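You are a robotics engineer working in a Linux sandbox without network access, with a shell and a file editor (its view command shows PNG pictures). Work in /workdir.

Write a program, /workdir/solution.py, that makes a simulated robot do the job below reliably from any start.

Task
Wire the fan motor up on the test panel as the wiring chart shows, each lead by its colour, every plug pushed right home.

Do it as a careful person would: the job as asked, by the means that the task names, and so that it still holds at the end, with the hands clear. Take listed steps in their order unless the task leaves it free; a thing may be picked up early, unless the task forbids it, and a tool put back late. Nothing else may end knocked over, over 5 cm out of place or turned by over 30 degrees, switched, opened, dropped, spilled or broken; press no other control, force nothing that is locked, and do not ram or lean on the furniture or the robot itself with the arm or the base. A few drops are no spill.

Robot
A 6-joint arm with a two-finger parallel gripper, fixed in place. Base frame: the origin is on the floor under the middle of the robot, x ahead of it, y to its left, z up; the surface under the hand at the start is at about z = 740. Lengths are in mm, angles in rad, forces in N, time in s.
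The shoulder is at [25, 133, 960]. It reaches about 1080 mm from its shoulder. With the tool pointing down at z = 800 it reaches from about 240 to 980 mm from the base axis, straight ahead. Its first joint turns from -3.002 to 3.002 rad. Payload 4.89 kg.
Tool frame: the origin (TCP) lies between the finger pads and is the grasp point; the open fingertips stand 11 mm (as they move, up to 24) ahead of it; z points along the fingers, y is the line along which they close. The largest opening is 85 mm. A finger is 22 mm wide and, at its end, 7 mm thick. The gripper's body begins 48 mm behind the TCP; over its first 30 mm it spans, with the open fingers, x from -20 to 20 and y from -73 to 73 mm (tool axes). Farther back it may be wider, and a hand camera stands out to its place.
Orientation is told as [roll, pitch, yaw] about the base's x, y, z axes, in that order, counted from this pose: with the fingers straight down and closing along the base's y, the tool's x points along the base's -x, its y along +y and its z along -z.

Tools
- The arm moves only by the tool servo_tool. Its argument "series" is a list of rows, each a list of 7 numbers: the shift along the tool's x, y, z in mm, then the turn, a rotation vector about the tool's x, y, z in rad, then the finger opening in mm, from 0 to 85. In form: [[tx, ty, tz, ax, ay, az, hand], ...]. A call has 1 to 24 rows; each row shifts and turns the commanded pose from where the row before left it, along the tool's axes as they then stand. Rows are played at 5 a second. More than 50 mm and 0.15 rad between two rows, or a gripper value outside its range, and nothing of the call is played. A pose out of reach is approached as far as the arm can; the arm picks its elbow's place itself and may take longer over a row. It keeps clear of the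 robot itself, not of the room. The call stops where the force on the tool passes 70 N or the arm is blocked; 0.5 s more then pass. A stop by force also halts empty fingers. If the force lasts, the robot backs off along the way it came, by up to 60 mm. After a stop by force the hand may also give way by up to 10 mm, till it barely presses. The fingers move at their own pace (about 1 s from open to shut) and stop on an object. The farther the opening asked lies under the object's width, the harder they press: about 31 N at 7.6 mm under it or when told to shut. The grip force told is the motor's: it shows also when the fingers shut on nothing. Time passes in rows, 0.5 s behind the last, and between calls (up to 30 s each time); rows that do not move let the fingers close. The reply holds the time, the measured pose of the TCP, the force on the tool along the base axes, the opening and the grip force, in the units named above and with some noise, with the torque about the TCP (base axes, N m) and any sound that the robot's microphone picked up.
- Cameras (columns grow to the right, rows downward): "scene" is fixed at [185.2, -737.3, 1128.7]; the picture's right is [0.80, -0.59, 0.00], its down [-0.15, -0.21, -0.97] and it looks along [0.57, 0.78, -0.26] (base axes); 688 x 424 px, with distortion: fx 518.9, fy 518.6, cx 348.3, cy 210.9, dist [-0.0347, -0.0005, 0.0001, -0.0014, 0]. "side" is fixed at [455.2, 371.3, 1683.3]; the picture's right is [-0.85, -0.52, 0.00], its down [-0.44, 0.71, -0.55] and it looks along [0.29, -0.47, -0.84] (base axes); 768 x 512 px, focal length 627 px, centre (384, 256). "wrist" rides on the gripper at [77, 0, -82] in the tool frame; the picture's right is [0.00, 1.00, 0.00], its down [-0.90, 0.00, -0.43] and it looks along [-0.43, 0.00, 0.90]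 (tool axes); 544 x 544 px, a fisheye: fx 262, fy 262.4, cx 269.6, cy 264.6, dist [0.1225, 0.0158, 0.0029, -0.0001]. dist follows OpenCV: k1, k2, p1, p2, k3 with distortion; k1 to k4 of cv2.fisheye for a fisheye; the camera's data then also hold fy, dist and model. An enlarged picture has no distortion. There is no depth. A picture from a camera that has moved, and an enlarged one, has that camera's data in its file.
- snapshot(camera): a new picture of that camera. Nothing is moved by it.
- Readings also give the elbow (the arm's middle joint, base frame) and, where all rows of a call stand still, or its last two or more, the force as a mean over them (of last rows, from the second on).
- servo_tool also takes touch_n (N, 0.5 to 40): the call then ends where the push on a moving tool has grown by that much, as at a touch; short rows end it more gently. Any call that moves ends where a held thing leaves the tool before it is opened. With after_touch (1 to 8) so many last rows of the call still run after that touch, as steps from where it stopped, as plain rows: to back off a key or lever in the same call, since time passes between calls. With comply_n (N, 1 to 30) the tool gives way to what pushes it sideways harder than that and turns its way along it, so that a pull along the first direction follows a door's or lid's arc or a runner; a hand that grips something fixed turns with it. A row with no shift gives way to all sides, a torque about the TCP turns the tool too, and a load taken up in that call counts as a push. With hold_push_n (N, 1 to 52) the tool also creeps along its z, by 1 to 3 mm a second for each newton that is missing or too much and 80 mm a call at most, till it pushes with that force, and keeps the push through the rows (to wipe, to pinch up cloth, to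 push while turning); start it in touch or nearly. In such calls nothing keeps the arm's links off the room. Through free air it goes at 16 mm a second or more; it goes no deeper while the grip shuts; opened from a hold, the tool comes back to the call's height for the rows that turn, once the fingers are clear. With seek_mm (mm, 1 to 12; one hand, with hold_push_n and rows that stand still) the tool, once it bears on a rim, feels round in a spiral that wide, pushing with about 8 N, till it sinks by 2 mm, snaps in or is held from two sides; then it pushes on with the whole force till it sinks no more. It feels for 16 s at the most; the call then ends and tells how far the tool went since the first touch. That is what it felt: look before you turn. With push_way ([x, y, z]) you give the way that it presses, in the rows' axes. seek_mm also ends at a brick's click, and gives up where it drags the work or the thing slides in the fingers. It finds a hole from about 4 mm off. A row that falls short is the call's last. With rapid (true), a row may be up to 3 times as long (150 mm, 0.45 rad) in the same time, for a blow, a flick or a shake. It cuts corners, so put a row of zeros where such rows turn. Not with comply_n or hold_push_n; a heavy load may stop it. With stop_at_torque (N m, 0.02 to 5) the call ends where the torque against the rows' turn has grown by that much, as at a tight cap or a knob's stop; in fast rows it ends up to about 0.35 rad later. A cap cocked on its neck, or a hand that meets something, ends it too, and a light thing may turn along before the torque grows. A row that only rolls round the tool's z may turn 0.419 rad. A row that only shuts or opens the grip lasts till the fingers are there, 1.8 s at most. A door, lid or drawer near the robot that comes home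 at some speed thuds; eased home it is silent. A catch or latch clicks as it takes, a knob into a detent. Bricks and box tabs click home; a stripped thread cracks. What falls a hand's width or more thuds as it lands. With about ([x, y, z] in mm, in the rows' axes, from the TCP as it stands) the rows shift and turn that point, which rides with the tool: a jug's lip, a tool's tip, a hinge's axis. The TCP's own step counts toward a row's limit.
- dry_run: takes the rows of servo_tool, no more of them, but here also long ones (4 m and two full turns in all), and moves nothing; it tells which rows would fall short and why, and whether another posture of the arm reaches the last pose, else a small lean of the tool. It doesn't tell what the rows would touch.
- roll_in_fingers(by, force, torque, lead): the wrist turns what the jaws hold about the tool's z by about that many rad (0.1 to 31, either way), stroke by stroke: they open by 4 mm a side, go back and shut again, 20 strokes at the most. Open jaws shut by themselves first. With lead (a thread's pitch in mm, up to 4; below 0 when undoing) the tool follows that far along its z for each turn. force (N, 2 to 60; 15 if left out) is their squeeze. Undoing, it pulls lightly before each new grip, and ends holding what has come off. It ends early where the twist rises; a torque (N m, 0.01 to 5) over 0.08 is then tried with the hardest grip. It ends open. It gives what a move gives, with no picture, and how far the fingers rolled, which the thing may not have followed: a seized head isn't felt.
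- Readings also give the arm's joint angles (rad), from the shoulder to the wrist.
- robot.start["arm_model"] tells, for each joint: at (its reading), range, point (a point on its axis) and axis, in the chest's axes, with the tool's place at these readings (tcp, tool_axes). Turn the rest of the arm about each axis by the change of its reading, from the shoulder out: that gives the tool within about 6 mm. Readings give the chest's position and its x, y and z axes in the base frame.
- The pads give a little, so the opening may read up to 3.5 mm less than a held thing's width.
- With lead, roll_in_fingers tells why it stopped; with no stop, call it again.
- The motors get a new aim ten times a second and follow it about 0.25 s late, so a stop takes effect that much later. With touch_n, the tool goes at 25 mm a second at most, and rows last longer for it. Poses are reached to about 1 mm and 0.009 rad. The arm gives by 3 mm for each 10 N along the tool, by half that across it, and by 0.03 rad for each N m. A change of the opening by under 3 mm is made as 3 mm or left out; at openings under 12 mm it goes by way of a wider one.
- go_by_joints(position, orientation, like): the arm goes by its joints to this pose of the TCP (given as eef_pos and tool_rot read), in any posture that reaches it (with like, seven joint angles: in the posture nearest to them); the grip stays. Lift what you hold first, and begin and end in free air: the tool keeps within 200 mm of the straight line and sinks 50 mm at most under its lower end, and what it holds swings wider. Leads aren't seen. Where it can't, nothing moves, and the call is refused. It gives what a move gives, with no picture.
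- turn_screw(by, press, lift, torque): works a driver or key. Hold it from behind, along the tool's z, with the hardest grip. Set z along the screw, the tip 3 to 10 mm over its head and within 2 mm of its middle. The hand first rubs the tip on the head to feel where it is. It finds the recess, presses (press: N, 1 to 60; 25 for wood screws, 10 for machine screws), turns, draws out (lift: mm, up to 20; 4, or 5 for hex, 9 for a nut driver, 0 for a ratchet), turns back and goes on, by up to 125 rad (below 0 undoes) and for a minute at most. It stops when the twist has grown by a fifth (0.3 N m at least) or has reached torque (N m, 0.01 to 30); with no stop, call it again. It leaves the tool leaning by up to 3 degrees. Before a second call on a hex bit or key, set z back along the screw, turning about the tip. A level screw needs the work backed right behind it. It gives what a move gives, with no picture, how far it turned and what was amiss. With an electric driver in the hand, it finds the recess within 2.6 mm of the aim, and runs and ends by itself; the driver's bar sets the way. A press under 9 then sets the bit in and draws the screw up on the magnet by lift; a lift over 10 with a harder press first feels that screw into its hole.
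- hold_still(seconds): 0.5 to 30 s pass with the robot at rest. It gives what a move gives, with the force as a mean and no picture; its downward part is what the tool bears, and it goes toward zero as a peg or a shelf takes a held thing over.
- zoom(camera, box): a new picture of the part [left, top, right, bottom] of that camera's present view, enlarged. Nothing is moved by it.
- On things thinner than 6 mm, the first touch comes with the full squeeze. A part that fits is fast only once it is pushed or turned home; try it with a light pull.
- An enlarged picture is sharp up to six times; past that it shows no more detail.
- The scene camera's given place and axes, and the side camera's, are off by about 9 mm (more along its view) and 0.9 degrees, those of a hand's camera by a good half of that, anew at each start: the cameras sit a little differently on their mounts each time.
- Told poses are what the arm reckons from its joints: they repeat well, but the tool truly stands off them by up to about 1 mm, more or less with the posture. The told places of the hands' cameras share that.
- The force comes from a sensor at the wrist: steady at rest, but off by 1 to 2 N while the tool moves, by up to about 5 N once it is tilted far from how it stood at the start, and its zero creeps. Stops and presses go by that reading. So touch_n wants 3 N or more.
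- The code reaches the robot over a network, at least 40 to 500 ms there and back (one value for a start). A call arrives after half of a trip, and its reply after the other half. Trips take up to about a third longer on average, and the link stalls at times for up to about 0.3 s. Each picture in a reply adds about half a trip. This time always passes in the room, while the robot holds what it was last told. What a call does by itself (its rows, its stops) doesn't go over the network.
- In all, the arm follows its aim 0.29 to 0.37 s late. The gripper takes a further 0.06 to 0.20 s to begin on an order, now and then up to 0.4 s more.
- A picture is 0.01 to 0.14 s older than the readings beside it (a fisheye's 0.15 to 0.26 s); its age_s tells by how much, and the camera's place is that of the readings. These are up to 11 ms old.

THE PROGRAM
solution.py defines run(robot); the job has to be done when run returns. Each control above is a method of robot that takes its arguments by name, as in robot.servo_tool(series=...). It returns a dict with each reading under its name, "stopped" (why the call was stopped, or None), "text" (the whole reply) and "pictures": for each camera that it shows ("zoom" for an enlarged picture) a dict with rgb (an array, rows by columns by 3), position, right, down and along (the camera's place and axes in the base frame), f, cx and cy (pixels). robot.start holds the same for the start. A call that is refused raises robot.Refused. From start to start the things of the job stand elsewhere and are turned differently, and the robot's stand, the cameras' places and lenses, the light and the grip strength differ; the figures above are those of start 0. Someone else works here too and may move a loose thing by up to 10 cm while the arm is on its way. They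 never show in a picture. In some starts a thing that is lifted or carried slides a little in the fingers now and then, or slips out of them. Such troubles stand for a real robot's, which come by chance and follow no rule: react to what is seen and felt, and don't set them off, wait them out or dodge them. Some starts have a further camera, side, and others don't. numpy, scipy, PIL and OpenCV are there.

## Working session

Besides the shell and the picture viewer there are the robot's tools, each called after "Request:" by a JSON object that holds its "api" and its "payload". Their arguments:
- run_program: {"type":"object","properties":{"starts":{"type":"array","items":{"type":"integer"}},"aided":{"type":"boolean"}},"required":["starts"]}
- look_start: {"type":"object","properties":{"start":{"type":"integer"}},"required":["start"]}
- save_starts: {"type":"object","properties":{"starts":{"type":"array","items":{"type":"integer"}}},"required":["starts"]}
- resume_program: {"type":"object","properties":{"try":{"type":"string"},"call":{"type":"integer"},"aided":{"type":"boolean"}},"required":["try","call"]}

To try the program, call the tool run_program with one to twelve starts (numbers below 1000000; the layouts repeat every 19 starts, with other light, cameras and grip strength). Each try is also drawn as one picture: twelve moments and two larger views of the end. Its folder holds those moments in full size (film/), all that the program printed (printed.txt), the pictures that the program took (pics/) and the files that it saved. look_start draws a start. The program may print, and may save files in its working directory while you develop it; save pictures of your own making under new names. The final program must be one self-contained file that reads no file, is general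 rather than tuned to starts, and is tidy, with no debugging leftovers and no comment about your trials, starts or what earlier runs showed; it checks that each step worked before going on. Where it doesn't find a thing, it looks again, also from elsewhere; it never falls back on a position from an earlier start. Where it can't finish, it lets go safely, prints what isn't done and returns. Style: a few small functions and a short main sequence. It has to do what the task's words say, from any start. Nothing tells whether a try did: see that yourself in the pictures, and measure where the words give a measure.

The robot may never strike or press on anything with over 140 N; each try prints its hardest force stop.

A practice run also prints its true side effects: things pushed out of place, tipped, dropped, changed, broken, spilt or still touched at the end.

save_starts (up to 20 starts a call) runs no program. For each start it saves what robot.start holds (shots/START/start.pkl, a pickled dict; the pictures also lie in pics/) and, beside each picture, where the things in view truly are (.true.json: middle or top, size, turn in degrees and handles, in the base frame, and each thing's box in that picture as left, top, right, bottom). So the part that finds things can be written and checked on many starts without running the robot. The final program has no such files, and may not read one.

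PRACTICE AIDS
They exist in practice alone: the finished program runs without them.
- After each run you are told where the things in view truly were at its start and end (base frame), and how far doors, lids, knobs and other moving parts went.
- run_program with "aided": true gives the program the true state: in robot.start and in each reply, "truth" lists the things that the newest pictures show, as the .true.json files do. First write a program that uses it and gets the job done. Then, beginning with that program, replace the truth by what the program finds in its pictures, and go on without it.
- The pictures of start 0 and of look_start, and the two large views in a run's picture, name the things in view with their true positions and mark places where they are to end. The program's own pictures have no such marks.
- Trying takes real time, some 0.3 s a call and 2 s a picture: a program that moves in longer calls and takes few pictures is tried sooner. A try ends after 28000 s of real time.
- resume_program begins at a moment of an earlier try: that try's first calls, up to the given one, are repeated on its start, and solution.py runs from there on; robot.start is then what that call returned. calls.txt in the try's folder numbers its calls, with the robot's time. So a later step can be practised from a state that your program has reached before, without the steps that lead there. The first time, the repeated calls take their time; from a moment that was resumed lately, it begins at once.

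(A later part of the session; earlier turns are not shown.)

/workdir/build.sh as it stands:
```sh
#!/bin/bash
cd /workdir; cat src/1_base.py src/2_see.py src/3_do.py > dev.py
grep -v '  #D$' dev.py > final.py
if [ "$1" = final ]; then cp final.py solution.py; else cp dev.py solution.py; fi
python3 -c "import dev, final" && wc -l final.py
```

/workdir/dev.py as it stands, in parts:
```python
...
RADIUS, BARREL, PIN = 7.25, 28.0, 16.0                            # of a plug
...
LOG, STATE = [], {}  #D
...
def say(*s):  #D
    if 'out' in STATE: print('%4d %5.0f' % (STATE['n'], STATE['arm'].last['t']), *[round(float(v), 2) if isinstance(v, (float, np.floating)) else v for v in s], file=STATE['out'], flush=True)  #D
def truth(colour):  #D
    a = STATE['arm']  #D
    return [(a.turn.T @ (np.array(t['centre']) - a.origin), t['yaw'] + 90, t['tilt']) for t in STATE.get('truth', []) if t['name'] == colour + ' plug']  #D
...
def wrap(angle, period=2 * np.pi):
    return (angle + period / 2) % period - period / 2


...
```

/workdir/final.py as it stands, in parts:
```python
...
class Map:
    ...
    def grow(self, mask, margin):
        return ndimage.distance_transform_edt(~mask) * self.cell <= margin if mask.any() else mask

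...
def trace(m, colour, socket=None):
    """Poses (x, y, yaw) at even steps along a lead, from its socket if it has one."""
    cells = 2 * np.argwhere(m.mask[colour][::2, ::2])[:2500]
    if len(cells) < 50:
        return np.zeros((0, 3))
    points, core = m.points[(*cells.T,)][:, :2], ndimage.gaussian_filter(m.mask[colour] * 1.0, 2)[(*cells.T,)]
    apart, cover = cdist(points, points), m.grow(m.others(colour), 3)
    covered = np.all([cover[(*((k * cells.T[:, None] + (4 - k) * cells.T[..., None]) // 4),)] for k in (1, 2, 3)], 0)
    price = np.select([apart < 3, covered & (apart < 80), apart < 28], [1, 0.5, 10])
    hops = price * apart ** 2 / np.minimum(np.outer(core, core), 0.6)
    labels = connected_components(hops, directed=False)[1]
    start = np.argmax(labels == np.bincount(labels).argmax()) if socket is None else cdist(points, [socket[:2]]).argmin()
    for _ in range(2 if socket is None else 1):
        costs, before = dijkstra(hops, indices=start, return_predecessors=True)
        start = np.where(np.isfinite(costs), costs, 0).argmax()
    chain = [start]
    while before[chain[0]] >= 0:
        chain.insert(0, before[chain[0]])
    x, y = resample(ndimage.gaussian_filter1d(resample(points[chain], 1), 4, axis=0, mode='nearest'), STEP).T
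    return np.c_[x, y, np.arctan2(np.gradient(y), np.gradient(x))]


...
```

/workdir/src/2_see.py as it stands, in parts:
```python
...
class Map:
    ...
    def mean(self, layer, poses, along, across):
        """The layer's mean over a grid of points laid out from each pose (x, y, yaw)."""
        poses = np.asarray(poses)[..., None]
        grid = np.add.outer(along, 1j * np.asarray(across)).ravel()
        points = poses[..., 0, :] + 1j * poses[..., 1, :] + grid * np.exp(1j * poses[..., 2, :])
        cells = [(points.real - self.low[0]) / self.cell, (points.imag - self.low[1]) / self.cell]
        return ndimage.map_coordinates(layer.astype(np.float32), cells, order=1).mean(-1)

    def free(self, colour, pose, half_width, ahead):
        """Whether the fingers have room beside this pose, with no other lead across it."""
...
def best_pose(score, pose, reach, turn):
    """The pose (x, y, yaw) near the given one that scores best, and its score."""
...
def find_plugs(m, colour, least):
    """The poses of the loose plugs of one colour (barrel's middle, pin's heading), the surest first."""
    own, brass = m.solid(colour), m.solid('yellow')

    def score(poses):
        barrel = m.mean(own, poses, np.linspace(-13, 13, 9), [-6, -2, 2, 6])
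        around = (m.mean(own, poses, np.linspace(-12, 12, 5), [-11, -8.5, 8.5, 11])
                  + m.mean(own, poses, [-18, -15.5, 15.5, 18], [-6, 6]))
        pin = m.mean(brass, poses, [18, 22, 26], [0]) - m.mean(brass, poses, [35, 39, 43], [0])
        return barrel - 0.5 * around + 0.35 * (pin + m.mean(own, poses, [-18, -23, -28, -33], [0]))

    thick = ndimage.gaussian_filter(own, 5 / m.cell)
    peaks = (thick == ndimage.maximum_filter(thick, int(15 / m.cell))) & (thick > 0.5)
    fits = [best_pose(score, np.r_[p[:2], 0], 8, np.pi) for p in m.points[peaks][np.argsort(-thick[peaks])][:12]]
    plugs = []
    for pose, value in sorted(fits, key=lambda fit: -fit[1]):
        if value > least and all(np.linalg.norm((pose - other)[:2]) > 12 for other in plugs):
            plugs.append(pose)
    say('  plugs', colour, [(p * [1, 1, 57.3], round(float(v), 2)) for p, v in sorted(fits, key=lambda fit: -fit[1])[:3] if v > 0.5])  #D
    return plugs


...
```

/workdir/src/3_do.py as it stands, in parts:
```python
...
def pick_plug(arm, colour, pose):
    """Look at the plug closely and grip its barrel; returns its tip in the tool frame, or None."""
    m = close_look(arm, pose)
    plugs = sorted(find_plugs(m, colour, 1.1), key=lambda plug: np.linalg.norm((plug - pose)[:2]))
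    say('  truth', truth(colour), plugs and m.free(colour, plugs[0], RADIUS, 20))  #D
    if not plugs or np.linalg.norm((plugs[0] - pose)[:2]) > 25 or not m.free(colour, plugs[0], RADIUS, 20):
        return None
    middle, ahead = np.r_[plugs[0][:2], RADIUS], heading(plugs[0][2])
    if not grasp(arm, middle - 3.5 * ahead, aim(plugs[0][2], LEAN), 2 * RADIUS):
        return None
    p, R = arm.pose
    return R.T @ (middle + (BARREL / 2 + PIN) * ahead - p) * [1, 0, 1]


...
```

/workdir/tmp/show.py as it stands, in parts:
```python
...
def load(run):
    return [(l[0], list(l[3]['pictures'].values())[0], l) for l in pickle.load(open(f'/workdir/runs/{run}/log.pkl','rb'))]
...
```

```bash
cd /workdir; python3 - <<'E'
p='src/2_see.py'; s=open(p).read()
s=s.replace("""        return barrel - 0.5 * around + 0.35 * (pin + m.mean(own, poses, [-18, -23, -28, -33], [0]))

""","""        return barrel - 0.5 * around + 0.35 * (pin + m.mean(own, poses, [-18, -23, -28, -33], [0]))

    def fit(place):
        rough = best_pose(score, np.r_[place[:2], 0], 8, np.pi)[0]
        either_way = [best_pose(score, rough + flip * Z, 4, 0.2) for flip in (0, np.pi)]
        return max(either_way, key=lambda f: f[1] + 0.4 * m.mean(own, f[0], [-17, -19, -21], [-3, 3]))    # its sleeve

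""")
s=s.replace("""    fits = [best_pose(score, np.r_[p[:2], 0], 8, np.pi) for p in m.points[peaks][np.argsort(-thick[peaks])][:12]]
    plugs = []
    for pose, value in sorted(fits, key=lambda fit: -fit[1]):
""","""    found, plugs = [fit(p) for p in m.points[peaks][np.argsort(-thick[peaks])][:12]], []
    for pose, value in sorted(found, key=lambda f: -f[1]):
""")
s=s.replace("for p, v in sorted(fits, key=lambda fit: -fit[1])[:3]","for p, v in sorted(found, key=lambda f: -f[1])[:3]")
open(p,'w').write(s)
p='src/3_do.py'; s=open(p).read()
old=s[s.index("    plugs = sorted(find_plugs(m, colour, 1.1)"):s.index("    middle, ahead = np.r_[plugs[0]")]
new="""    plugs = [p for p in find_plugs(m, colour, 1.1) if np.hypot(*(p - pose)[:2]) < 25 and np.cos(p[2] - pose[2]) > 0.5]
    plugs.sort(key=lambda p: np.hypot(*(p - pose)[:2]))
    say('  truth', truth(colour), plugs and m.free(colour, plugs[0], RADIUS, 20))  #D
    if not plugs or not m.free(colour, plugs[0], RADIUS, 20):
        return None
"""
s=s.replace(old,new)
open(p,'w').write(s)
E
./build.sh; cat > tmp/t10.py <<'E'
from tmp.lib import *
D=pickle.load(open('tmp/ds.pkl','rb'))
class M(S.Map):
    def __init__(s,d):
        s.low,s.cell,s.d=d['low'],d['cell'],d
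        i,j=np.indices(d['own'].shape); s.points=np.stack([s.low[0]+i*s.cell,s.low[1]+j*s.cell,0*i],-1)
    def solid(s,c): return s.d['own' if c==s.d['c'] else 'brass'].astype(np.float32)
bad=0;E={'s':[],'c':[]}
for d in D:
    pl=S.find_plugs(M(d),d['c'],0.9 if d['kind']=='s' else 1.1)
    pl=[p for p in pl if np.linalg.norm(p[:2]-d['p'][:2])<14]
    if not pl: print('none',d['kind'],d['c'],d['run'],d['n'],d['p']); continue
    e=np.degrees(S.wrap(pl[0][2]-np.radians(d['yaw'])))
    if abs(e)>15: print('off',d['kind'],d['c'],d['run'],d['n'],round(e))
    else: E[d['kind']].append(e)
for k in E: print(k,len(E[k]),np.mean(E[k]),np.std(E[k]))
E
time python3 -m tmp.t10
```

```text
757 final.py
none s yellow 013_start30 317 [-229.1 -637.9    7.7]
off s yellow 013_start30 401 -180
off s yellow 013_start30 401 179
off c yellow 013_start30 404 180
off s yellow 013_start30 440 -180
off c yellow 013_start30 443 -180
off s yellow 013_start30 499 179
off c yellow 013_start30 502 180
off s blue 015_start51 276 180
off s blue 015_start51 276 -172
off s blue 015_start51 357 180
off s blue 015_start51 357 -180
off s blue 015_start51 414 180
off s blue 015_start51 414 180
off c blue 015_start51 417 180
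off s blue 015_start51 447 180
off c blue 015_start51 450 180
off s yellow 015_start53 330 -178
off c yellow 015_start53 333 -178
off c yellow 015_start53 367 166
none c yellow 015_start53 398 [-297.7 -350.4    6.5]
off c yellow 015_start53 429 -179
none c yellow 015_start53 460 [-294.7 -355.4    6.5]
none c yellow 015_start53 491 [-288.8 -343.4    7.5]
none c yellow 015_start53 522 [-282.9 -254.4    8.5]
none c yellow 015_start53 688 [-300.9 -262.4    6.5]
none c yellow 015_start53 719 [-312.9 -254.5    6.5]
off s yellow 015_start53 747 17
off s yellow 015_start53 1050 17
none c yellow 015_start53 1053 [-222.9 -266.3    6.5]
off s yellow 015_start53 1081 -169
off c yellow 015_start53 1084 -177
off c yellow 015_start53 1115 16
off c yellow 015_start53 1208 -179
s 600 0.04276983730811207 1.221139995943732
c 168 -0.12989512025317113 1.4507167128138712
real	0m31.482s
user	0m29.968s
sys	0m1.654s
```

```bash
cd /workdir; awk '$1>=417 && $1<=470' runs/015_start51/notes.txt | grep -E "truth|pressed|gap|plugs" | cut -c1-200; awk '$1>=404 && $1<=470' runs/013_start30/notes.txt | grep -E "truth|pressed|gap|plugs" | cut -c1-200
```

```text
 417  1008   plugs blue [(array([-250. , -340.1,    7.6]), 1.62)]
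 417  1008   truth [(array([-247.4, -338.6,    6.1]), 188.0, 90), (array([-238.4, -267.6,    6.1]), 169.0, 90)] True
 433  1053     pressed True 2.76 [-9.8 -0.7  1.3]
 439  1061   gap blue -376.0 -1.0 0.5 1.82 [(array([ -10.4, -375.6,   35.1]), 179.0, 90)]
 447  1066   plugs blue [(array([-232. , -242. ,   76.4]), 1.56)]
 450  1074   plugs blue [(array([-232.5, -241.7,   76.4]), 1.62)]
 450  1074   truth [(array([ -10.4, -375.6,   35.1]), 179.0, 90), (array([-232.4, -237.6,    6.1]), 257.0, 90)] True
 466  1120     pressed True 3.18 [-10.1   0.3   0.4]
 404   787   plugs yellow [(array([-271.9, -384.6,   58.8]), 1.15)]
 404   787   truth [(array([-268.2, -382.9,    7.7]), 239.0, 90), (array([-308.3, -266.9,    8.7]), 235.0, 94)] True
 426   834     pressed True 1.8 [-8.5 -0.1 -0.3]
 432   840   gap yellow -330.0 -1.0 0.5 1.69 [(array([  -8.2, -329.8,   36.7]), 180.0, 90)]
 440   844   plugs yellow [(array([-326.9, -255.9,  126.4]), 1.29)]
 443   848   plugs yellow [(array([-327.9, -254.8,  126.4]), 1.29)]
 443   848   truth [(array([  -8.2, -329.8,   36.7]), 180.0, 90), (array([-328.3, -252.9,    7.7]), -54.0, 91)] True
 464   898     pressed False 15.6 [-32.4  -2.1   3. ]
 470   904   gap yellow -165.0 9.5 2.5 0.93 [(array([ -23.3, -156.8,    7.7]), 204.0, 90)]
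```

Request:
{"api": "run_program", "payload": {"starts": [53,57,58,59,60,61,62,63], "aided": true}}

```text
start 53: the program ran to its end; ended at 817 s after 415 calls; force stops 0; side effects: none; picture: runs/016_start53/film.png
truly, at the start (base frame, mm): red test lead middle [534.0, 170.0, 743.0]; red plug middle [640.0, 239.0, 747.0], turned -84.0 degrees; red plug middle [652.0, 124.0, 747.0], turned -84.0 degrees; yellow test lead middle [570.0, -105.0, 743.0]; yellow plug middle [696.0, -96.0, 747.0], turned -113.0 degrees; yellow plug middle [650.0, -202.0, 747.0], turned -113.0 degrees; blue test lead middle [532.0, 343.0, 743.0]; blue plug middle [615.0, 438.0, 747.0], turned -69.0 degrees; blue plug middle [658.0, 330.0, 747.0], turned -69.0 degrees; black test lead middle [574.0, 14.0, 743.0]; black plug middle [684.0, 75.0, 747.0], turned -88.0 degrees; black plug middle [688.0, -41.0, 747.0], turned -89.0 degrees
truly, at the end (base frame, mm): red test lead middle [639.0, 234.0, 757.0]; red plug middle [749.0, 295.0, 776.0], turned -90.0 degrees; red plug middle [749.0, 176.0, 776.0], turned -90.0 degrees; yellow test lead middle [642.0, 47.0, 758.0]; yellow plug middle [749.0, 130.0, 776.0], turned -90.0 degrees; yellow plug middle [749.0, -35.0, 776.0], turned -90.0 degrees; blue test lead middle [642.0, 2.0, 759.0]; blue plug middle [749.0, 84.0, 776.0], turned -90.0 degrees; blue plug middle [749.0, -81.0, 776.0], turned -90.0 degrees; black test lead middle [651.0, 129.0, 760.0]; black plug middle [749.0, 245.0, 776.0], turned -90.0 degrees; black plug middle [749.0, 11.0, 776.0], turned -90.0 degrees; wiring chart middle [917.0, 255.0, 873.0], turned -88.0 degrees

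start 57: the program ran to its end; ended at 843 s after 438 calls; force stops 0; side effects: none; picture: runs/016_start57/film.png
truly, at the start (base frame, mm): red test lead middle [645.0, -66.0, 744.0]; red plug middle [757.0, -4.0, 747.0], turned -91.0 degrees; red plug middle [757.0, -132.0, 747.0], turned -93.0 degrees; yellow test lead middle [708.0, -357.0, 743.0]; yellow plug middle [792.0, -262.0, 747.0], turned -69.0 degrees; yellow plug middle [834.0, -371.0, 747.0], turned -69.0 degrees; blue test lead middle [682.0, 60.0, 743.0]; blue plug middle [741.0, 171.0, 747.0], turned -57.0 degrees; blue plug middle [807.0, 77.0, 747.0], turned -54.0 degrees; black test lead middle [688.0, -154.0, 744.0]; black plug middle [786.0, -73.0, 747.0], turned -78.0 degrees; black plug middle [810.0, -187.0, 747.0], turned -78.0 degrees
truly, at the end (base frame, mm): red test lead middle [740.0, 87.0, 757.0]; red plug middle [849.0, 145.0, 776.0], turned -90.0 degrees; red plug middle [849.0, 26.0, 776.0], turned -90.0 degrees; yellow test lead middle [742.0, -100.0, 758.0]; yellow plug middle [849.0, -20.0, 776.0], turned -90.0 degrees; yellow plug middle [849.0, -185.0, 776.0], turned -90.0 degrees; blue test lead middle [742.0, -148.0, 759.0]; blue plug middle [849.0, -66.0, 776.0], turned -90.0 degrees; blue plug middle [849.0, -231.0, 776.0], turned -90.0 degrees; black test lead middle [751.0, -24.0, 759.0]; black plug middle [849.0, 95.0, 776.0], turned -89.0 degrees; black plug middle [849.0, -139.0, 776.0], turned -90.0 degrees; wiring chart middle [1014.0, 105.0, 873.0], turned -90.0 degrees

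start 58: the program ran to its end; ended at 932 s after 463 calls; force stops 0; side effects: none; picture: runs/016_start58/film.png
truly, at the start (base frame, mm): red test lead middle [586.0, 192.0, 743.0]; red plug middle [701.0, 246.0, 747.0], turned -92.0 degrees; red plug middle [696.0, 130.0, 747.0], turned -92.0 degrees; yellow test lead middle [488.0, -51.0, 743.0]; yellow plug middle [590.0, 23.0, 747.0], turned -81.0 degrees; yellow plug middle [608.0, -91.0, 747.0], turned -81.0 degrees; blue test lead middle [509.0, 385.0, 743.0]; blue plug middle [632.0, 415.0, 747.0], turned -103.0 degrees; blue plug middle [605.0, 302.0, 747.0], turned -103.0 degrees; black test lead middle [587.0, 47.0, 743.0]; black plug middle [705.0, 91.0, 747.0], turned -97.0 degrees; black plug middle [692.0, -24.0, 747.0], turned -97.0 degrees
truly, at the end (base frame, mm): red test lead middle [639.0, 234.0, 757.0]; red plug middle [749.0, 295.0, 776.0], turned -90.0 degrees; red plug middle [749.0, 176.0, 776.0], turned -90.0 degrees; yellow test lead middle [642.0, 47.0, 757.0]; yellow plug middle [749.0, 130.0, 776.0], turned -90.0 degrees; yellow plug middle [749.0, -35.0, 776.0], turned -90.0 degrees; blue test lead middle [642.0, 3.0, 759.0]; blue plug middle [749.0, 84.0, 776.0], turned -90.0 degrees; blue plug middle [749.0, -81.0, 776.0], turned -90.0 degrees; black test lead middle [651.0, 128.0, 759.0]; black plug middle [749.0, 245.0, 776.0], turned -90.0 degrees; black plug middle [749.0, 11.0, 776.0], turned -90.0 degrees; wiring chart middle [915.0, 267.0, 873.0], turned -91.0 degrees

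start 59: the program ran to its end; ended at 829 s after 438 calls; force stops 0; side effects: none; picture: runs/016_start59/film.png
truly, at the start (base frame, mm): red test lead middle [704.0, 229.0, 743.0]; red plug middle [816.0, 288.0, 747.0], turned -90.0 degrees; red plug middle [816.0, 172.0, 747.0], turned -90.0 degrees; yellow test lead middle [669.0, -90.0, 744.0]; yellow plug middle [794.0, -109.0, 747.0], turned -126.0 degrees; yellow plug middle [726.0, -202.0, 747.0], turned -126.0 degrees; blue test lead middle [572.0, 260.0, 743.0]; blue plug middle [662.0, 348.0, 747.0], turned -73.0 degrees; blue plug middle [696.0, 237.0, 747.0], turned -74.0 degrees; black test lead middle [643.0, 6.0, 743.0]; black plug middle [751.0, 76.0, 747.0], turned -84.0 degrees; black plug middle [757.0, -41.0, 747.0], turned -80.0 degrees
truly, at the end (base frame, mm): red test lead middle [739.0, 234.0, 757.0]; red plug middle [849.0, 295.0, 776.0], turned -90.0 degrees; red plug middle [849.0, 176.0, 776.0], turned -90.0 degrees; yellow test lead middle [742.0, 50.0, 757.0]; yellow plug middle [849.0, 130.0, 776.0], turned -90.0 degrees; yellow plug middle [849.0, -35.0, 776.0], turned -90.0 degrees; blue test lead middle [742.0, 4.0, 758.0]; blue plug middle [849.0, 84.0, 776.0], turned -90.0 degrees; blue plug middle [849.0, -81.0, 776.0], turned -90.0 degrees; black test lead middle [751.0, 129.0, 759.0]; black plug middle [849.0, 245.0, 776.0], turned -90.0 degrees; black plug middle [849.0, 11.0, 776.0], turned -90.0 degrees; wiring chart middle [1013.0, 274.0, 873.0], turned -90.0 degrees

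start 60: the program ran to its end; ended at 682 s after 394 calls; force stops 0; side effects: none; picture: runs/016_start60/film.png
truly, at the start (base frame, mm): red test lead middle [551.0, 136.0, 743.0]; red plug middle [643.0, 223.0, 747.0], turned -74.0 degrees; red plug middle [675.0, 111.0, 747.0], turned -74.0 degrees; yellow test lead middle [615.0, -247.0, 743.0]; yellow plug middle [715.0, -170.0, 747.0], turned -80.0 degrees; yellow plug middle [735.0, -285.0, 747.0], turned -80.0 degrees; blue test lead middle [616.0, 409.0, 743.0]; blue plug middle [742.0, 401.0, 747.0], turned -121.0 degrees; blue plug middle [683.0, 301.0, 747.0], turned -121.0 degrees; black test lead middle [551.0, -49.0, 743.0]; black plug middle [623.0, 55.0, 747.0], turned -62.0 degrees; black plug middle [678.0, -47.0, 747.0], turned -62.0 degrees
truly, at the end (base frame, mm): red test lead middle [639.0, 185.0, 757.0]; red plug middle [749.0, 245.0, 776.0], turned -91.0 degrees; red plug middle [749.0, 126.0, 776.0], turned -90.0 degrees; yellow test lead middle [642.0, -2.0, 758.0]; yellow plug middle [749.0, 80.0, 776.0], turned -90.0 degrees; yellow plug middle [749.0, -85.0, 776.0], turned -90.0 degrees; blue test lead middle [642.0, -47.0, 759.0]; blue plug middle [749.0, 34.0, 776.0], turned -90.0 degrees; blue plug middle [749.0, -131.0, 776.0], turned -90.0 degrees; black test lead middle [651.0, 78.0, 759.0]; black plug middle [749.0, 195.0, 776.0], turned -90.0 degrees; black plug middle [749.0, -39.0, 776.0], turned -90.0 degrees; wiring chart middle [914.0, 205.0, 873.0], turned -90.0 degrees

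start 61: the program ran to its end; ended at 760 s after 420 calls; force stops 0; side effects: none; picture: runs/016_start61/film.png
truly, at the start (base frame, mm): red test lead middle [613.0, 140.0, 743.0]; red plug middle [732.0, 182.0, 747.0], turned -98.0 degrees; red plug middle [717.0, 67.0, 747.0], turned -98.0 degrees; yellow test lead middle [610.0, -207.0, 743.0]; yellow plug middle [735.0, -186.0, 747.0], turned -108.0 degrees; yellow plug middle [699.0, -296.0, 747.0], turned -108.0 degrees; blue test lead middle [677.0, 281.0, 743.0]; blue plug middle [753.0, 382.0, 747.0], turned -64.0 degrees; blue plug middle [803.0, 277.0, 747.0], turned -64.0 degrees; black test lead middle [629.0, -82.0, 743.0]; black plug middle [722.0, 3.0, 747.0], turned -75.0 degrees; black plug middle [752.0, -109.0, 747.0], turned -75.0 degrees
truly, at the end (base frame, mm): red test lead middle [689.0, 135.0, 757.0]; red plug middle [799.0, 195.0, 776.0], turned -90.0 degrees; red plug middle [799.0, 76.0, 776.0], turned -90.0 degrees; yellow test lead middle [692.0, -51.0, 757.0]; yellow plug middle [799.0, 30.0, 776.0], turned -90.0 degrees; yellow plug middle [799.0, -135.0, 776.0], turned -90.0 degrees; blue test lead middle [692.0, -98.0, 758.0]; blue plug middle [799.0, -16.0, 776.0], turned -90.0 degrees; blue plug middle [799.0, -181.0, 776.0], turned -90.0 degrees; black test lead middle [701.0, 29.0, 759.0]; black plug middle [799.0, 145.0, 776.0], turned -90.0 degrees; black plug middle [799.0, -89.0, 776.0], turned -90.0 degrees; wiring chart middle [962.0, 197.0, 873.0], turned -90.0 degrees

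start 62: the program ran to its end; ended at 891 s after 445 calls; force stops 0; side effects: none; picture: runs/016_start62/film.png
truly, at the start (base frame, mm): red test lead middle [606.0, 203.0, 744.0]; red plug middle [735.0, 247.0, 747.0], turned -91.0 degrees; red plug middle [702.0, 142.0, 747.0], turned -90.0 degrees; yellow test lead middle [571.0, -101.0, 743.0]; yellow plug middle [694.0, -72.0, 747.0], turned -104.0 degrees; yellow plug middle [666.0, -185.0, 747.0], turned -104.0 degrees; blue test lead middle [738.0, 517.0, 743.0]; blue plug middle [864.0, 531.0, 747.0], turned -111.0 degrees; blue plug middle [822.0, 423.0, 747.0], turned -111.0 degrees; black test lead middle [627.0, 182.0, 743.0]; black plug middle [755.0, 195.0, 747.0], turned -111.0 degrees; black plug middle [704.0, 81.0, 747.0], turned -113.0 degrees
truly, at the end (base frame, mm): red test lead middle [689.0, 235.0, 757.0]; red plug middle [799.0, 295.0, 776.0], turned -90.0 degrees; red plug middle [799.0, 176.0, 776.0], turned -90.0 degrees; yellow test lead middle [692.0, 48.0, 757.0]; yellow plug middle [799.0, 130.0, 776.0], turned -90.0 degrees; yellow plug middle [799.0, -35.0, 776.0], turned -90.0 degrees; blue test lead middle [691.0, -1.0, 759.0]; blue plug middle [799.0, 84.0, 776.0], turned -90.0 degrees; blue plug middle [799.0, -81.0, 776.0], turned -90.0 degrees; black test lead middle [701.0, 128.0, 759.0]; black plug middle [799.0, 245.0, 776.0], turned -90.0 degrees; black plug middle [799.0, 11.0, 776.0], turned -90.0 degrees; wiring chart middle [969.0, 275.0, 873.0], turned -91.0 degrees

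start 63: the program ran to its end; ended at 947 s after 432 calls; force stops 0; side effects: none; picture: runs/016_start63/film.png
truly, at the start (base frame, mm): red test lead middle [570.0, 68.0, 743.0]; red plug middle [628.0, 180.0, 747.0], turned -55.0 degrees; red plug middle [695.0, 85.0, 747.0], turned -55.0 degrees; yellow test lead middle [616.0, -293.0, 743.0]; yellow plug middle [679.0, -186.0, 747.0], turned -55.0 degrees; yellow plug middle [745.0, -281.0, 747.0], turned -55.0 degrees; blue test lead middle [523.0, 310.0, 743.0]; blue plug middle [635.0, 368.0, 747.0], turned -90.0 degrees; blue plug middle [635.0, 252.0, 747.0], turned -90.0 degrees; black test lead middle [567.0, -19.0, 744.0]; black plug middle [684.0, 20.0, 747.0], turned -99.0 degrees; black plug middle [672.0, -96.0, 747.0], turned -100.0 degrees
truly, at the end (base frame, mm): red test lead middle [639.0, 184.0, 757.0]; red plug middle [749.0, 245.0, 776.0], turned -90.0 degrees; red plug middle [749.0, 126.0, 776.0], turned -90.0 degrees; yellow test lead middle [642.0, 2.0, 758.0]; yellow plug middle [749.0, 80.0, 776.0], turned -90.0 degrees; yellow plug middle [749.0, -85.0, 776.0], turned -90.0 degrees; blue test lead middle [641.0, -46.0, 758.0]; blue plug middle [749.0, 34.0, 776.0], turned -90.0 degrees; blue plug middle [749.0, -131.0, 776.0], turned -90.0 degrees; black test lead middle [651.0, 79.0, 760.0]; black plug middle [749.0, 195.0, 776.0], turned -90.0 degrees; black plug middle [749.0, -39.0, 776.0], turned -90.0 degrees; wiring chart middle [914.0, 205.0, 873.0], turned -90.0 degrees
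```

```bash
cd /workdir; python3 tmp/sum.py runs/016_*; cat runs/016_*/printed.txt | head
```

```text
runs/016_start53 cal0.11 
  red |25 mv-blu g3.2  |46 g14.0 e4 s12 ok (-0.5)  |81 g14.0 e5 s11 ok (-0.5) 
  black |116 mv-yel g3.2  |137 g14.0 e3 s11 ok (-1.5)  |171 g14.0 e5 s11 ok (-0.5) 
  yellow |207 mv-yel g3.2  |228 g14.0 e5 s12 ok (-1.0)  |263 g14.0 e3 s12 ok (-0.5) 
  blue |298 mv-blu g3.2  |319 g14.0 e4 s11 ok (-0.5)  |353 g14.0 e4 s12 ok (-0.5) 
  FINAL (-0.5) (-0.5) (-0.5) (-1.0) (-0.5) (-0.5) (-0.5) (-0.5)
runs/016_start57 cal0.18 
  red |25 mv-bla g2.8  |46 mv-blu g3.2  |67 g14.0 e1 s12 ok (-1.0)  |101 g14.0 e4 s10 ok (-0.5) 
  black |135 mv-bla g3.5  |155 g14.0 e2 s11 ok (-0.5)  |188 g14.0 e1 s8 ok (-1.0) 
  yellow |232 mv-yel g3.5  |253 g14.0 e4 s12 ok (-0.5)  |287 g14.0 e4 s10 ok (-0.5) 
  blue |322 mv-blu g3.2  |343 g14.0 e4 s11 ok (0.0)  |377 g14.0 e4 s13 ok (0.0) 
  FINAL (-0.5) (-0.5) (-1.0) (-1.0) (-0.5) (-0.5) (-0.5) (0.0)
runs/016_start58 cal0.13 
  red |25 mv-blu g3.1  |46 g13.9 e2 s12 ok (-0.5)  |81 g13.9 e3 s11 ok (0.0) 
  black |118 mv-yel g3.1  |139 g13.9 e1 s11 ok (-1.0)  |176 g13.9 e4 s11 ok (-1.0) 
  yellow |212 mv-yel g3.1  |233 NOTFREE  |244 mv-yel g3.1  |266 g13.9 e5 s12 ok (-0.5)  |305 g13.9 e5 s10 ok (-0.5) 
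  blue |339 mv-blu g3.1  |360 g13.9 e4 s12 ok (-0.5)  |399 g13.9 e-1 s11 ok (-0.5) 
  FINAL (-0.5) (-0.5) (-1.0) (-1.0) (-0.5) (-0.5) (-0.5) (-1.0)
runs/016_start59 cal0.14 
  red |25 mv-blu g3.1 SLIP  |45 g14.0 e2 s12 ok (-1.0)  |81 g14.0 e5 s12 ok (-1.0) 
  black |114 mv-yel x g2.9  |138 mv-yel g3.1  |159 g14.0 e5 s12 ok (-1.5)  |195 g14.0 e1 s12 ok (-1.5) 
  yellow |230 mv-yel g3.1  |251 g14.0 e5 s12 ok (-1.0)  |287 g14.0 e5 s11 ok (-1.0) 
  blue |322 mv-blu g3.1  |342 g14.0 e2 s12 ok (-1.0)  |377 g14.0 e2 s12 ok (-1.0) 
  FINAL (-1.5) (-1.0) (-1.5) (-1.5) (-1.0) (-1.0) (-0.5) (-1.0)
runs/016_start60 cal0.15 
  red |25 g14.1 e4 s12 ok (-1.0)  |59 g14.1 e5 s12 ok (-1.0) 
  black |94 g14.1 e5 s11 ok (-1.5)  |129 g14.1 e5 s11 ok (-1.0) 
  yellow |163 mv-yel REACH g3.7  |187 g14.1 e5 s12 ok (-1.0)  |222 END g3.3  |242 g14.1 e4 s10 ok (-1.0) 
  blue |276 mv-blu g3.3  |297 g14.1 e6 s12 ok (-1.0)  |331 g14.1 e5 s11 ok (-1.0) 
  FINAL (-1.0) (-1.0) (-1.0) (-1.5) (-1.0) (-0.5) (-1.0) (-1.0)
runs/016_start61 cal0.18 
  red |25 mv-blu g3.2  |46 g13.9 e1 s12 ok (-0.5)  |81 g13.9 e3 s12 ok (-0.5) 
  black |117 mv-yel g3.2  |138 g13.9 e0 s11 ok (-1.5)  |173 g13.9 e4 s11 ok (-1.0) 
  yellow |208 mv-yel g3.2  |229 g13.9 e3 s12 ok (-0.5)  |265 g13.9 e2 s13 ok (-1.0) 
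  blue |301 mv-blu g2.9  |322 g13.9 e1 s12 ok (-1.0)  |360 g13.9 e5 s12 ok (-0.5) 
  FINAL (0.0) (-0.5) (-1.0) (-1.5) (-1.0) (-0.5) (-0.5) (-1.0)
runs/016_start62 cal0.29 
  red |25 mv-red g3.3  |46 mv-bla g3.3  |67 g13.9 e5 s12 ok (-1.0)  |101 g13.9 e5 s12 ok (-0.5) 
  black |136 g13.9 e5 s12 ok (-1.5)  |170 g13.9 e5 s12 ok (-1.0) 
  yellow |204 mv-yel g3.3  |225 g13.9 e5 s12 ok (-1.0)  |259 g13.9 e4 s11 ok (-1.0) 
  blue |298 mv-blu g3.3 SLIP  |318 g13.9 e5 s12 ok (-1.0)  |353 NOTFREE  |364 END g3.3  |384 g13.9 e1 s11 ok (-1.0) 
  FINAL (-1.0) (-1.0) (-1.5) (-1.5) (-0.5) (-1.0) (-1.0) (-1.0)
runs/016_start63 cal0.16 
  red |25 mv-bla g3.0  |46 mv-blu g3.4  |66 g14.1 e5 s11 ok (-0.5)  |100 g14.1 e5 s11 ok (-0.5) 
  black |136 mv-bla g3.4  |157 g14.1 e2 s11 ok (-1.5)  |191 g14.1 e5 s11 ok (-1.0) 
  yellow |227 mv-yel g3.4  |248 g14.1 e5 s12 ok (-1.0)  |282 g14.1 e0 s10 ok (-0.5) 
  blue |317 mv-blu g3.4  |338 g14.1 e5 s12 ok (-0.5)  |371 g14.1 e5 s11 ok (0.0) 
  FINAL (-0.5) (-0.5) (-1.0) (-1.0) (-1.0) (-0.5) (-0.5) (0.0)
```

View /workdir/runs/016_start63/film.png

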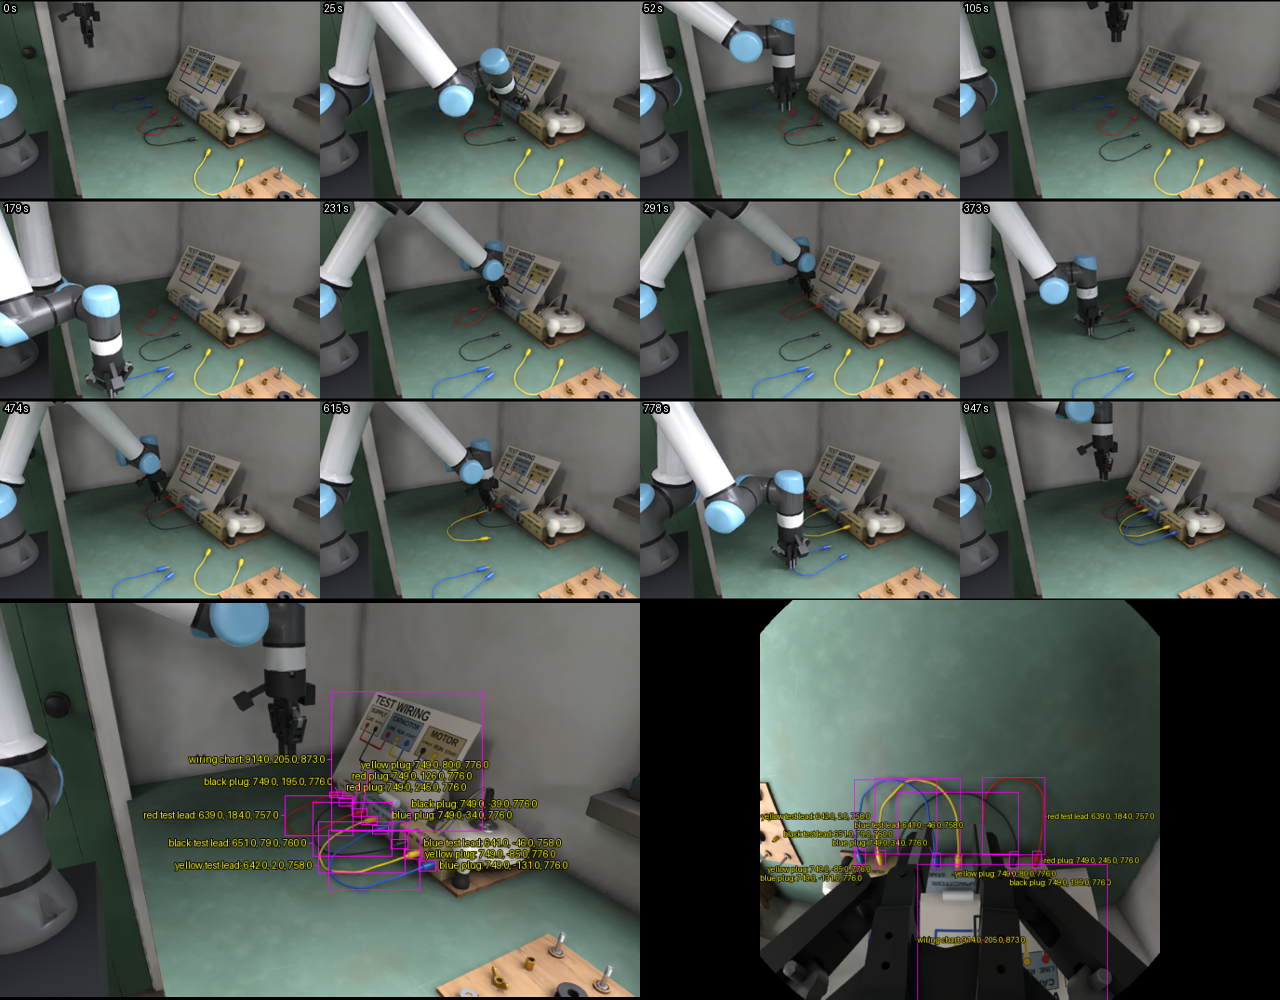

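```bash
cd /workdir; cat build.sh; python3 - <<'E'
import ast,re
s=open('final.py').read(); t=ast.parse(s)
names=[n.id for n in ast.walk(t) if isinstance(n,ast.Name)]+[n.attr for n in ast.walk(t) if isinstance(n,ast.Attribute)]
for n in ast.walk(t):
    if isinstance(n,(ast.FunctionDef,ast.ClassDef)) and n.name not in names and n.name not in('run','__init__'): print('unused',n.name)
    if isinstance(n,(ast.Import,ast.ImportFrom)):
        for a in n.names:
            if (a.asname or a.name) not in names: print('unused import',a.name)
    if isinstance(n,ast.FunctionDef):
        st={x.id for x in ast.walk(n) if isinstance(x,ast.Name) and isinstance(x.ctx,ast.Store)}|{a.arg for a in n.args.args}
        ld={x.id for x in ast.walk(n) if isinstance(x,ast.Name) and isinstance(x.ctx,ast.Load)}
        if st-ld-{'_'}: print(n.name,'unused locals',st-ld-{'_'})
for n in t.body:
    if isinstance(n,ast.Assign):
        for x in ast.walk(n.targets[0]):
            if isinstance(x,ast.Name) and names.count(x.id)<2: print('unused const',x.id)
for i,l in enumerate(s.split('\n'),1):
    if len(l)>120: print(i,len(l))
print(re.findall(r'.*(?:say\(|keep\(|truth|pickle|STATE|#D).*',s))
E
tail -25 final.py
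```

```text
#!/bin/bash
cd /workdir; cat src/1_base.py src/2_see.py src/3_do.py > dev.py
grep -v '  #D$' dev.py > final.py
if [ "$1" = final ]; then cp final.py solution.py; else cp dev.py solution.py; fi
python3 -c "import dev, final" && wc -l final.py
347 121
420 121
685 123
709 121
[]
        for colour in wiring:
            wire(arm, colour, wiring, gaps)
        for colour, pair in wiring.items():
            for k in pair:
                gaps[k] = push_home(arm, colour, SOCKETS[k], True)
        if None not in gaps:
            return


def run(robot):
    arm, gaps = Arm(robot), [None] * len(SOCKETS)
    try:
        wiring = find_panel(arm) and read_chart(arm)
        if wiring:
            wire_all(arm, wiring, gaps)
            arm.hover(np.array([-300.0, -170, 330]))
        else:
            print('The panel or its chart could not be made out.')
    except robot.Refused as refusal:
        print('The robot refused a move:', refusal)
        if arm.hand == 0:
            put_down(arm)
    for k, gap in enumerate(gaps):
        if gap is None or gap >= FLUSH:
            print(f'Not done: no plug is home in socket {k + 1} from the left.')
```

```bash
cd /workdir; for n in 347 420 685 709; do sed -n ${n}p final.py; done
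```

```text
        return ndimage.gaussian_filter(ndimage.grey_closing(self.share[colour], int(5 / self.cell) | 1), 0.7 / self.cell)
    start = np.argmax(labels == np.bincount(labels).argmax()) if socket is None else cdist(points, [socket[:2]]).argmin()
    options = [(np.linalg.norm((partner - sockets[k])[:2]) + 5 * max(0, 50 - side * (sockets[k, 1] - partner[1])), k, plug)
        pinned = any((m.grow(m.mask[c], 5) & m.mask[colour]).any() for c in wiring if c not in loose and colour in loose)
```

```bash
cd /workdir; python3 - <<'E'
p='src/2_see.py'; s=open(p).read()
s=s.replace("""        return ndimage.gaussian_filter(ndimage.grey_closing(self.share[colour], int(5 / self.cell) | 1), 0.7 / self.cell)
""","""        filled = ndimage.grey_closing(self.share[colour], int(5 / self.cell) | 1)
        return ndimage.gaussian_filter(filled, 0.7 / self.cell)
""")
s=s.replace("""    labels = connected_components(hops, directed=False)[1]
    start = np.argmax(labels == np.bincount(labels).argmax()) if socket is None else cdist(points, [socket[:2]]).argmin()
""","""    piece = connected_components(hops, directed=False)[1]
    start = np.argmax(piece == np.bincount(piece).argmax()) if socket is None else cdist(points, [socket[:2]]).argmin()
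""")
open(p,'w').write(s)
p='src/3_do.py'; s=open(p).read()
s=s.replace("""    options = [(np.linalg.norm((partner - sockets[k])[:2]) + 5 * max(0, 50 - side * (sockets[k, 1] - partner[1])), k, plug)
""","""    options = [(np.hypot(*(partner - sockets[k])[:2]) + 5 * max(0, 50 - side * (sockets[k, 1] - partner[1])), k, plug)
""")
s=s.replace("""        pinned = any((m.grow(m.mask[c], 5) & m.mask[colour]).any() for c in wiring if c not in loose and colour in loose)
""","""        pinned = colour in loose and any(m.grow(m.mask[c], 5)[m.mask[colour]].any() for c in wiring if c not in loose)
""")
open(p,'w').write(s)
E
./build.sh; awk 'length>120' final.py
```

```text
758 final.py
```

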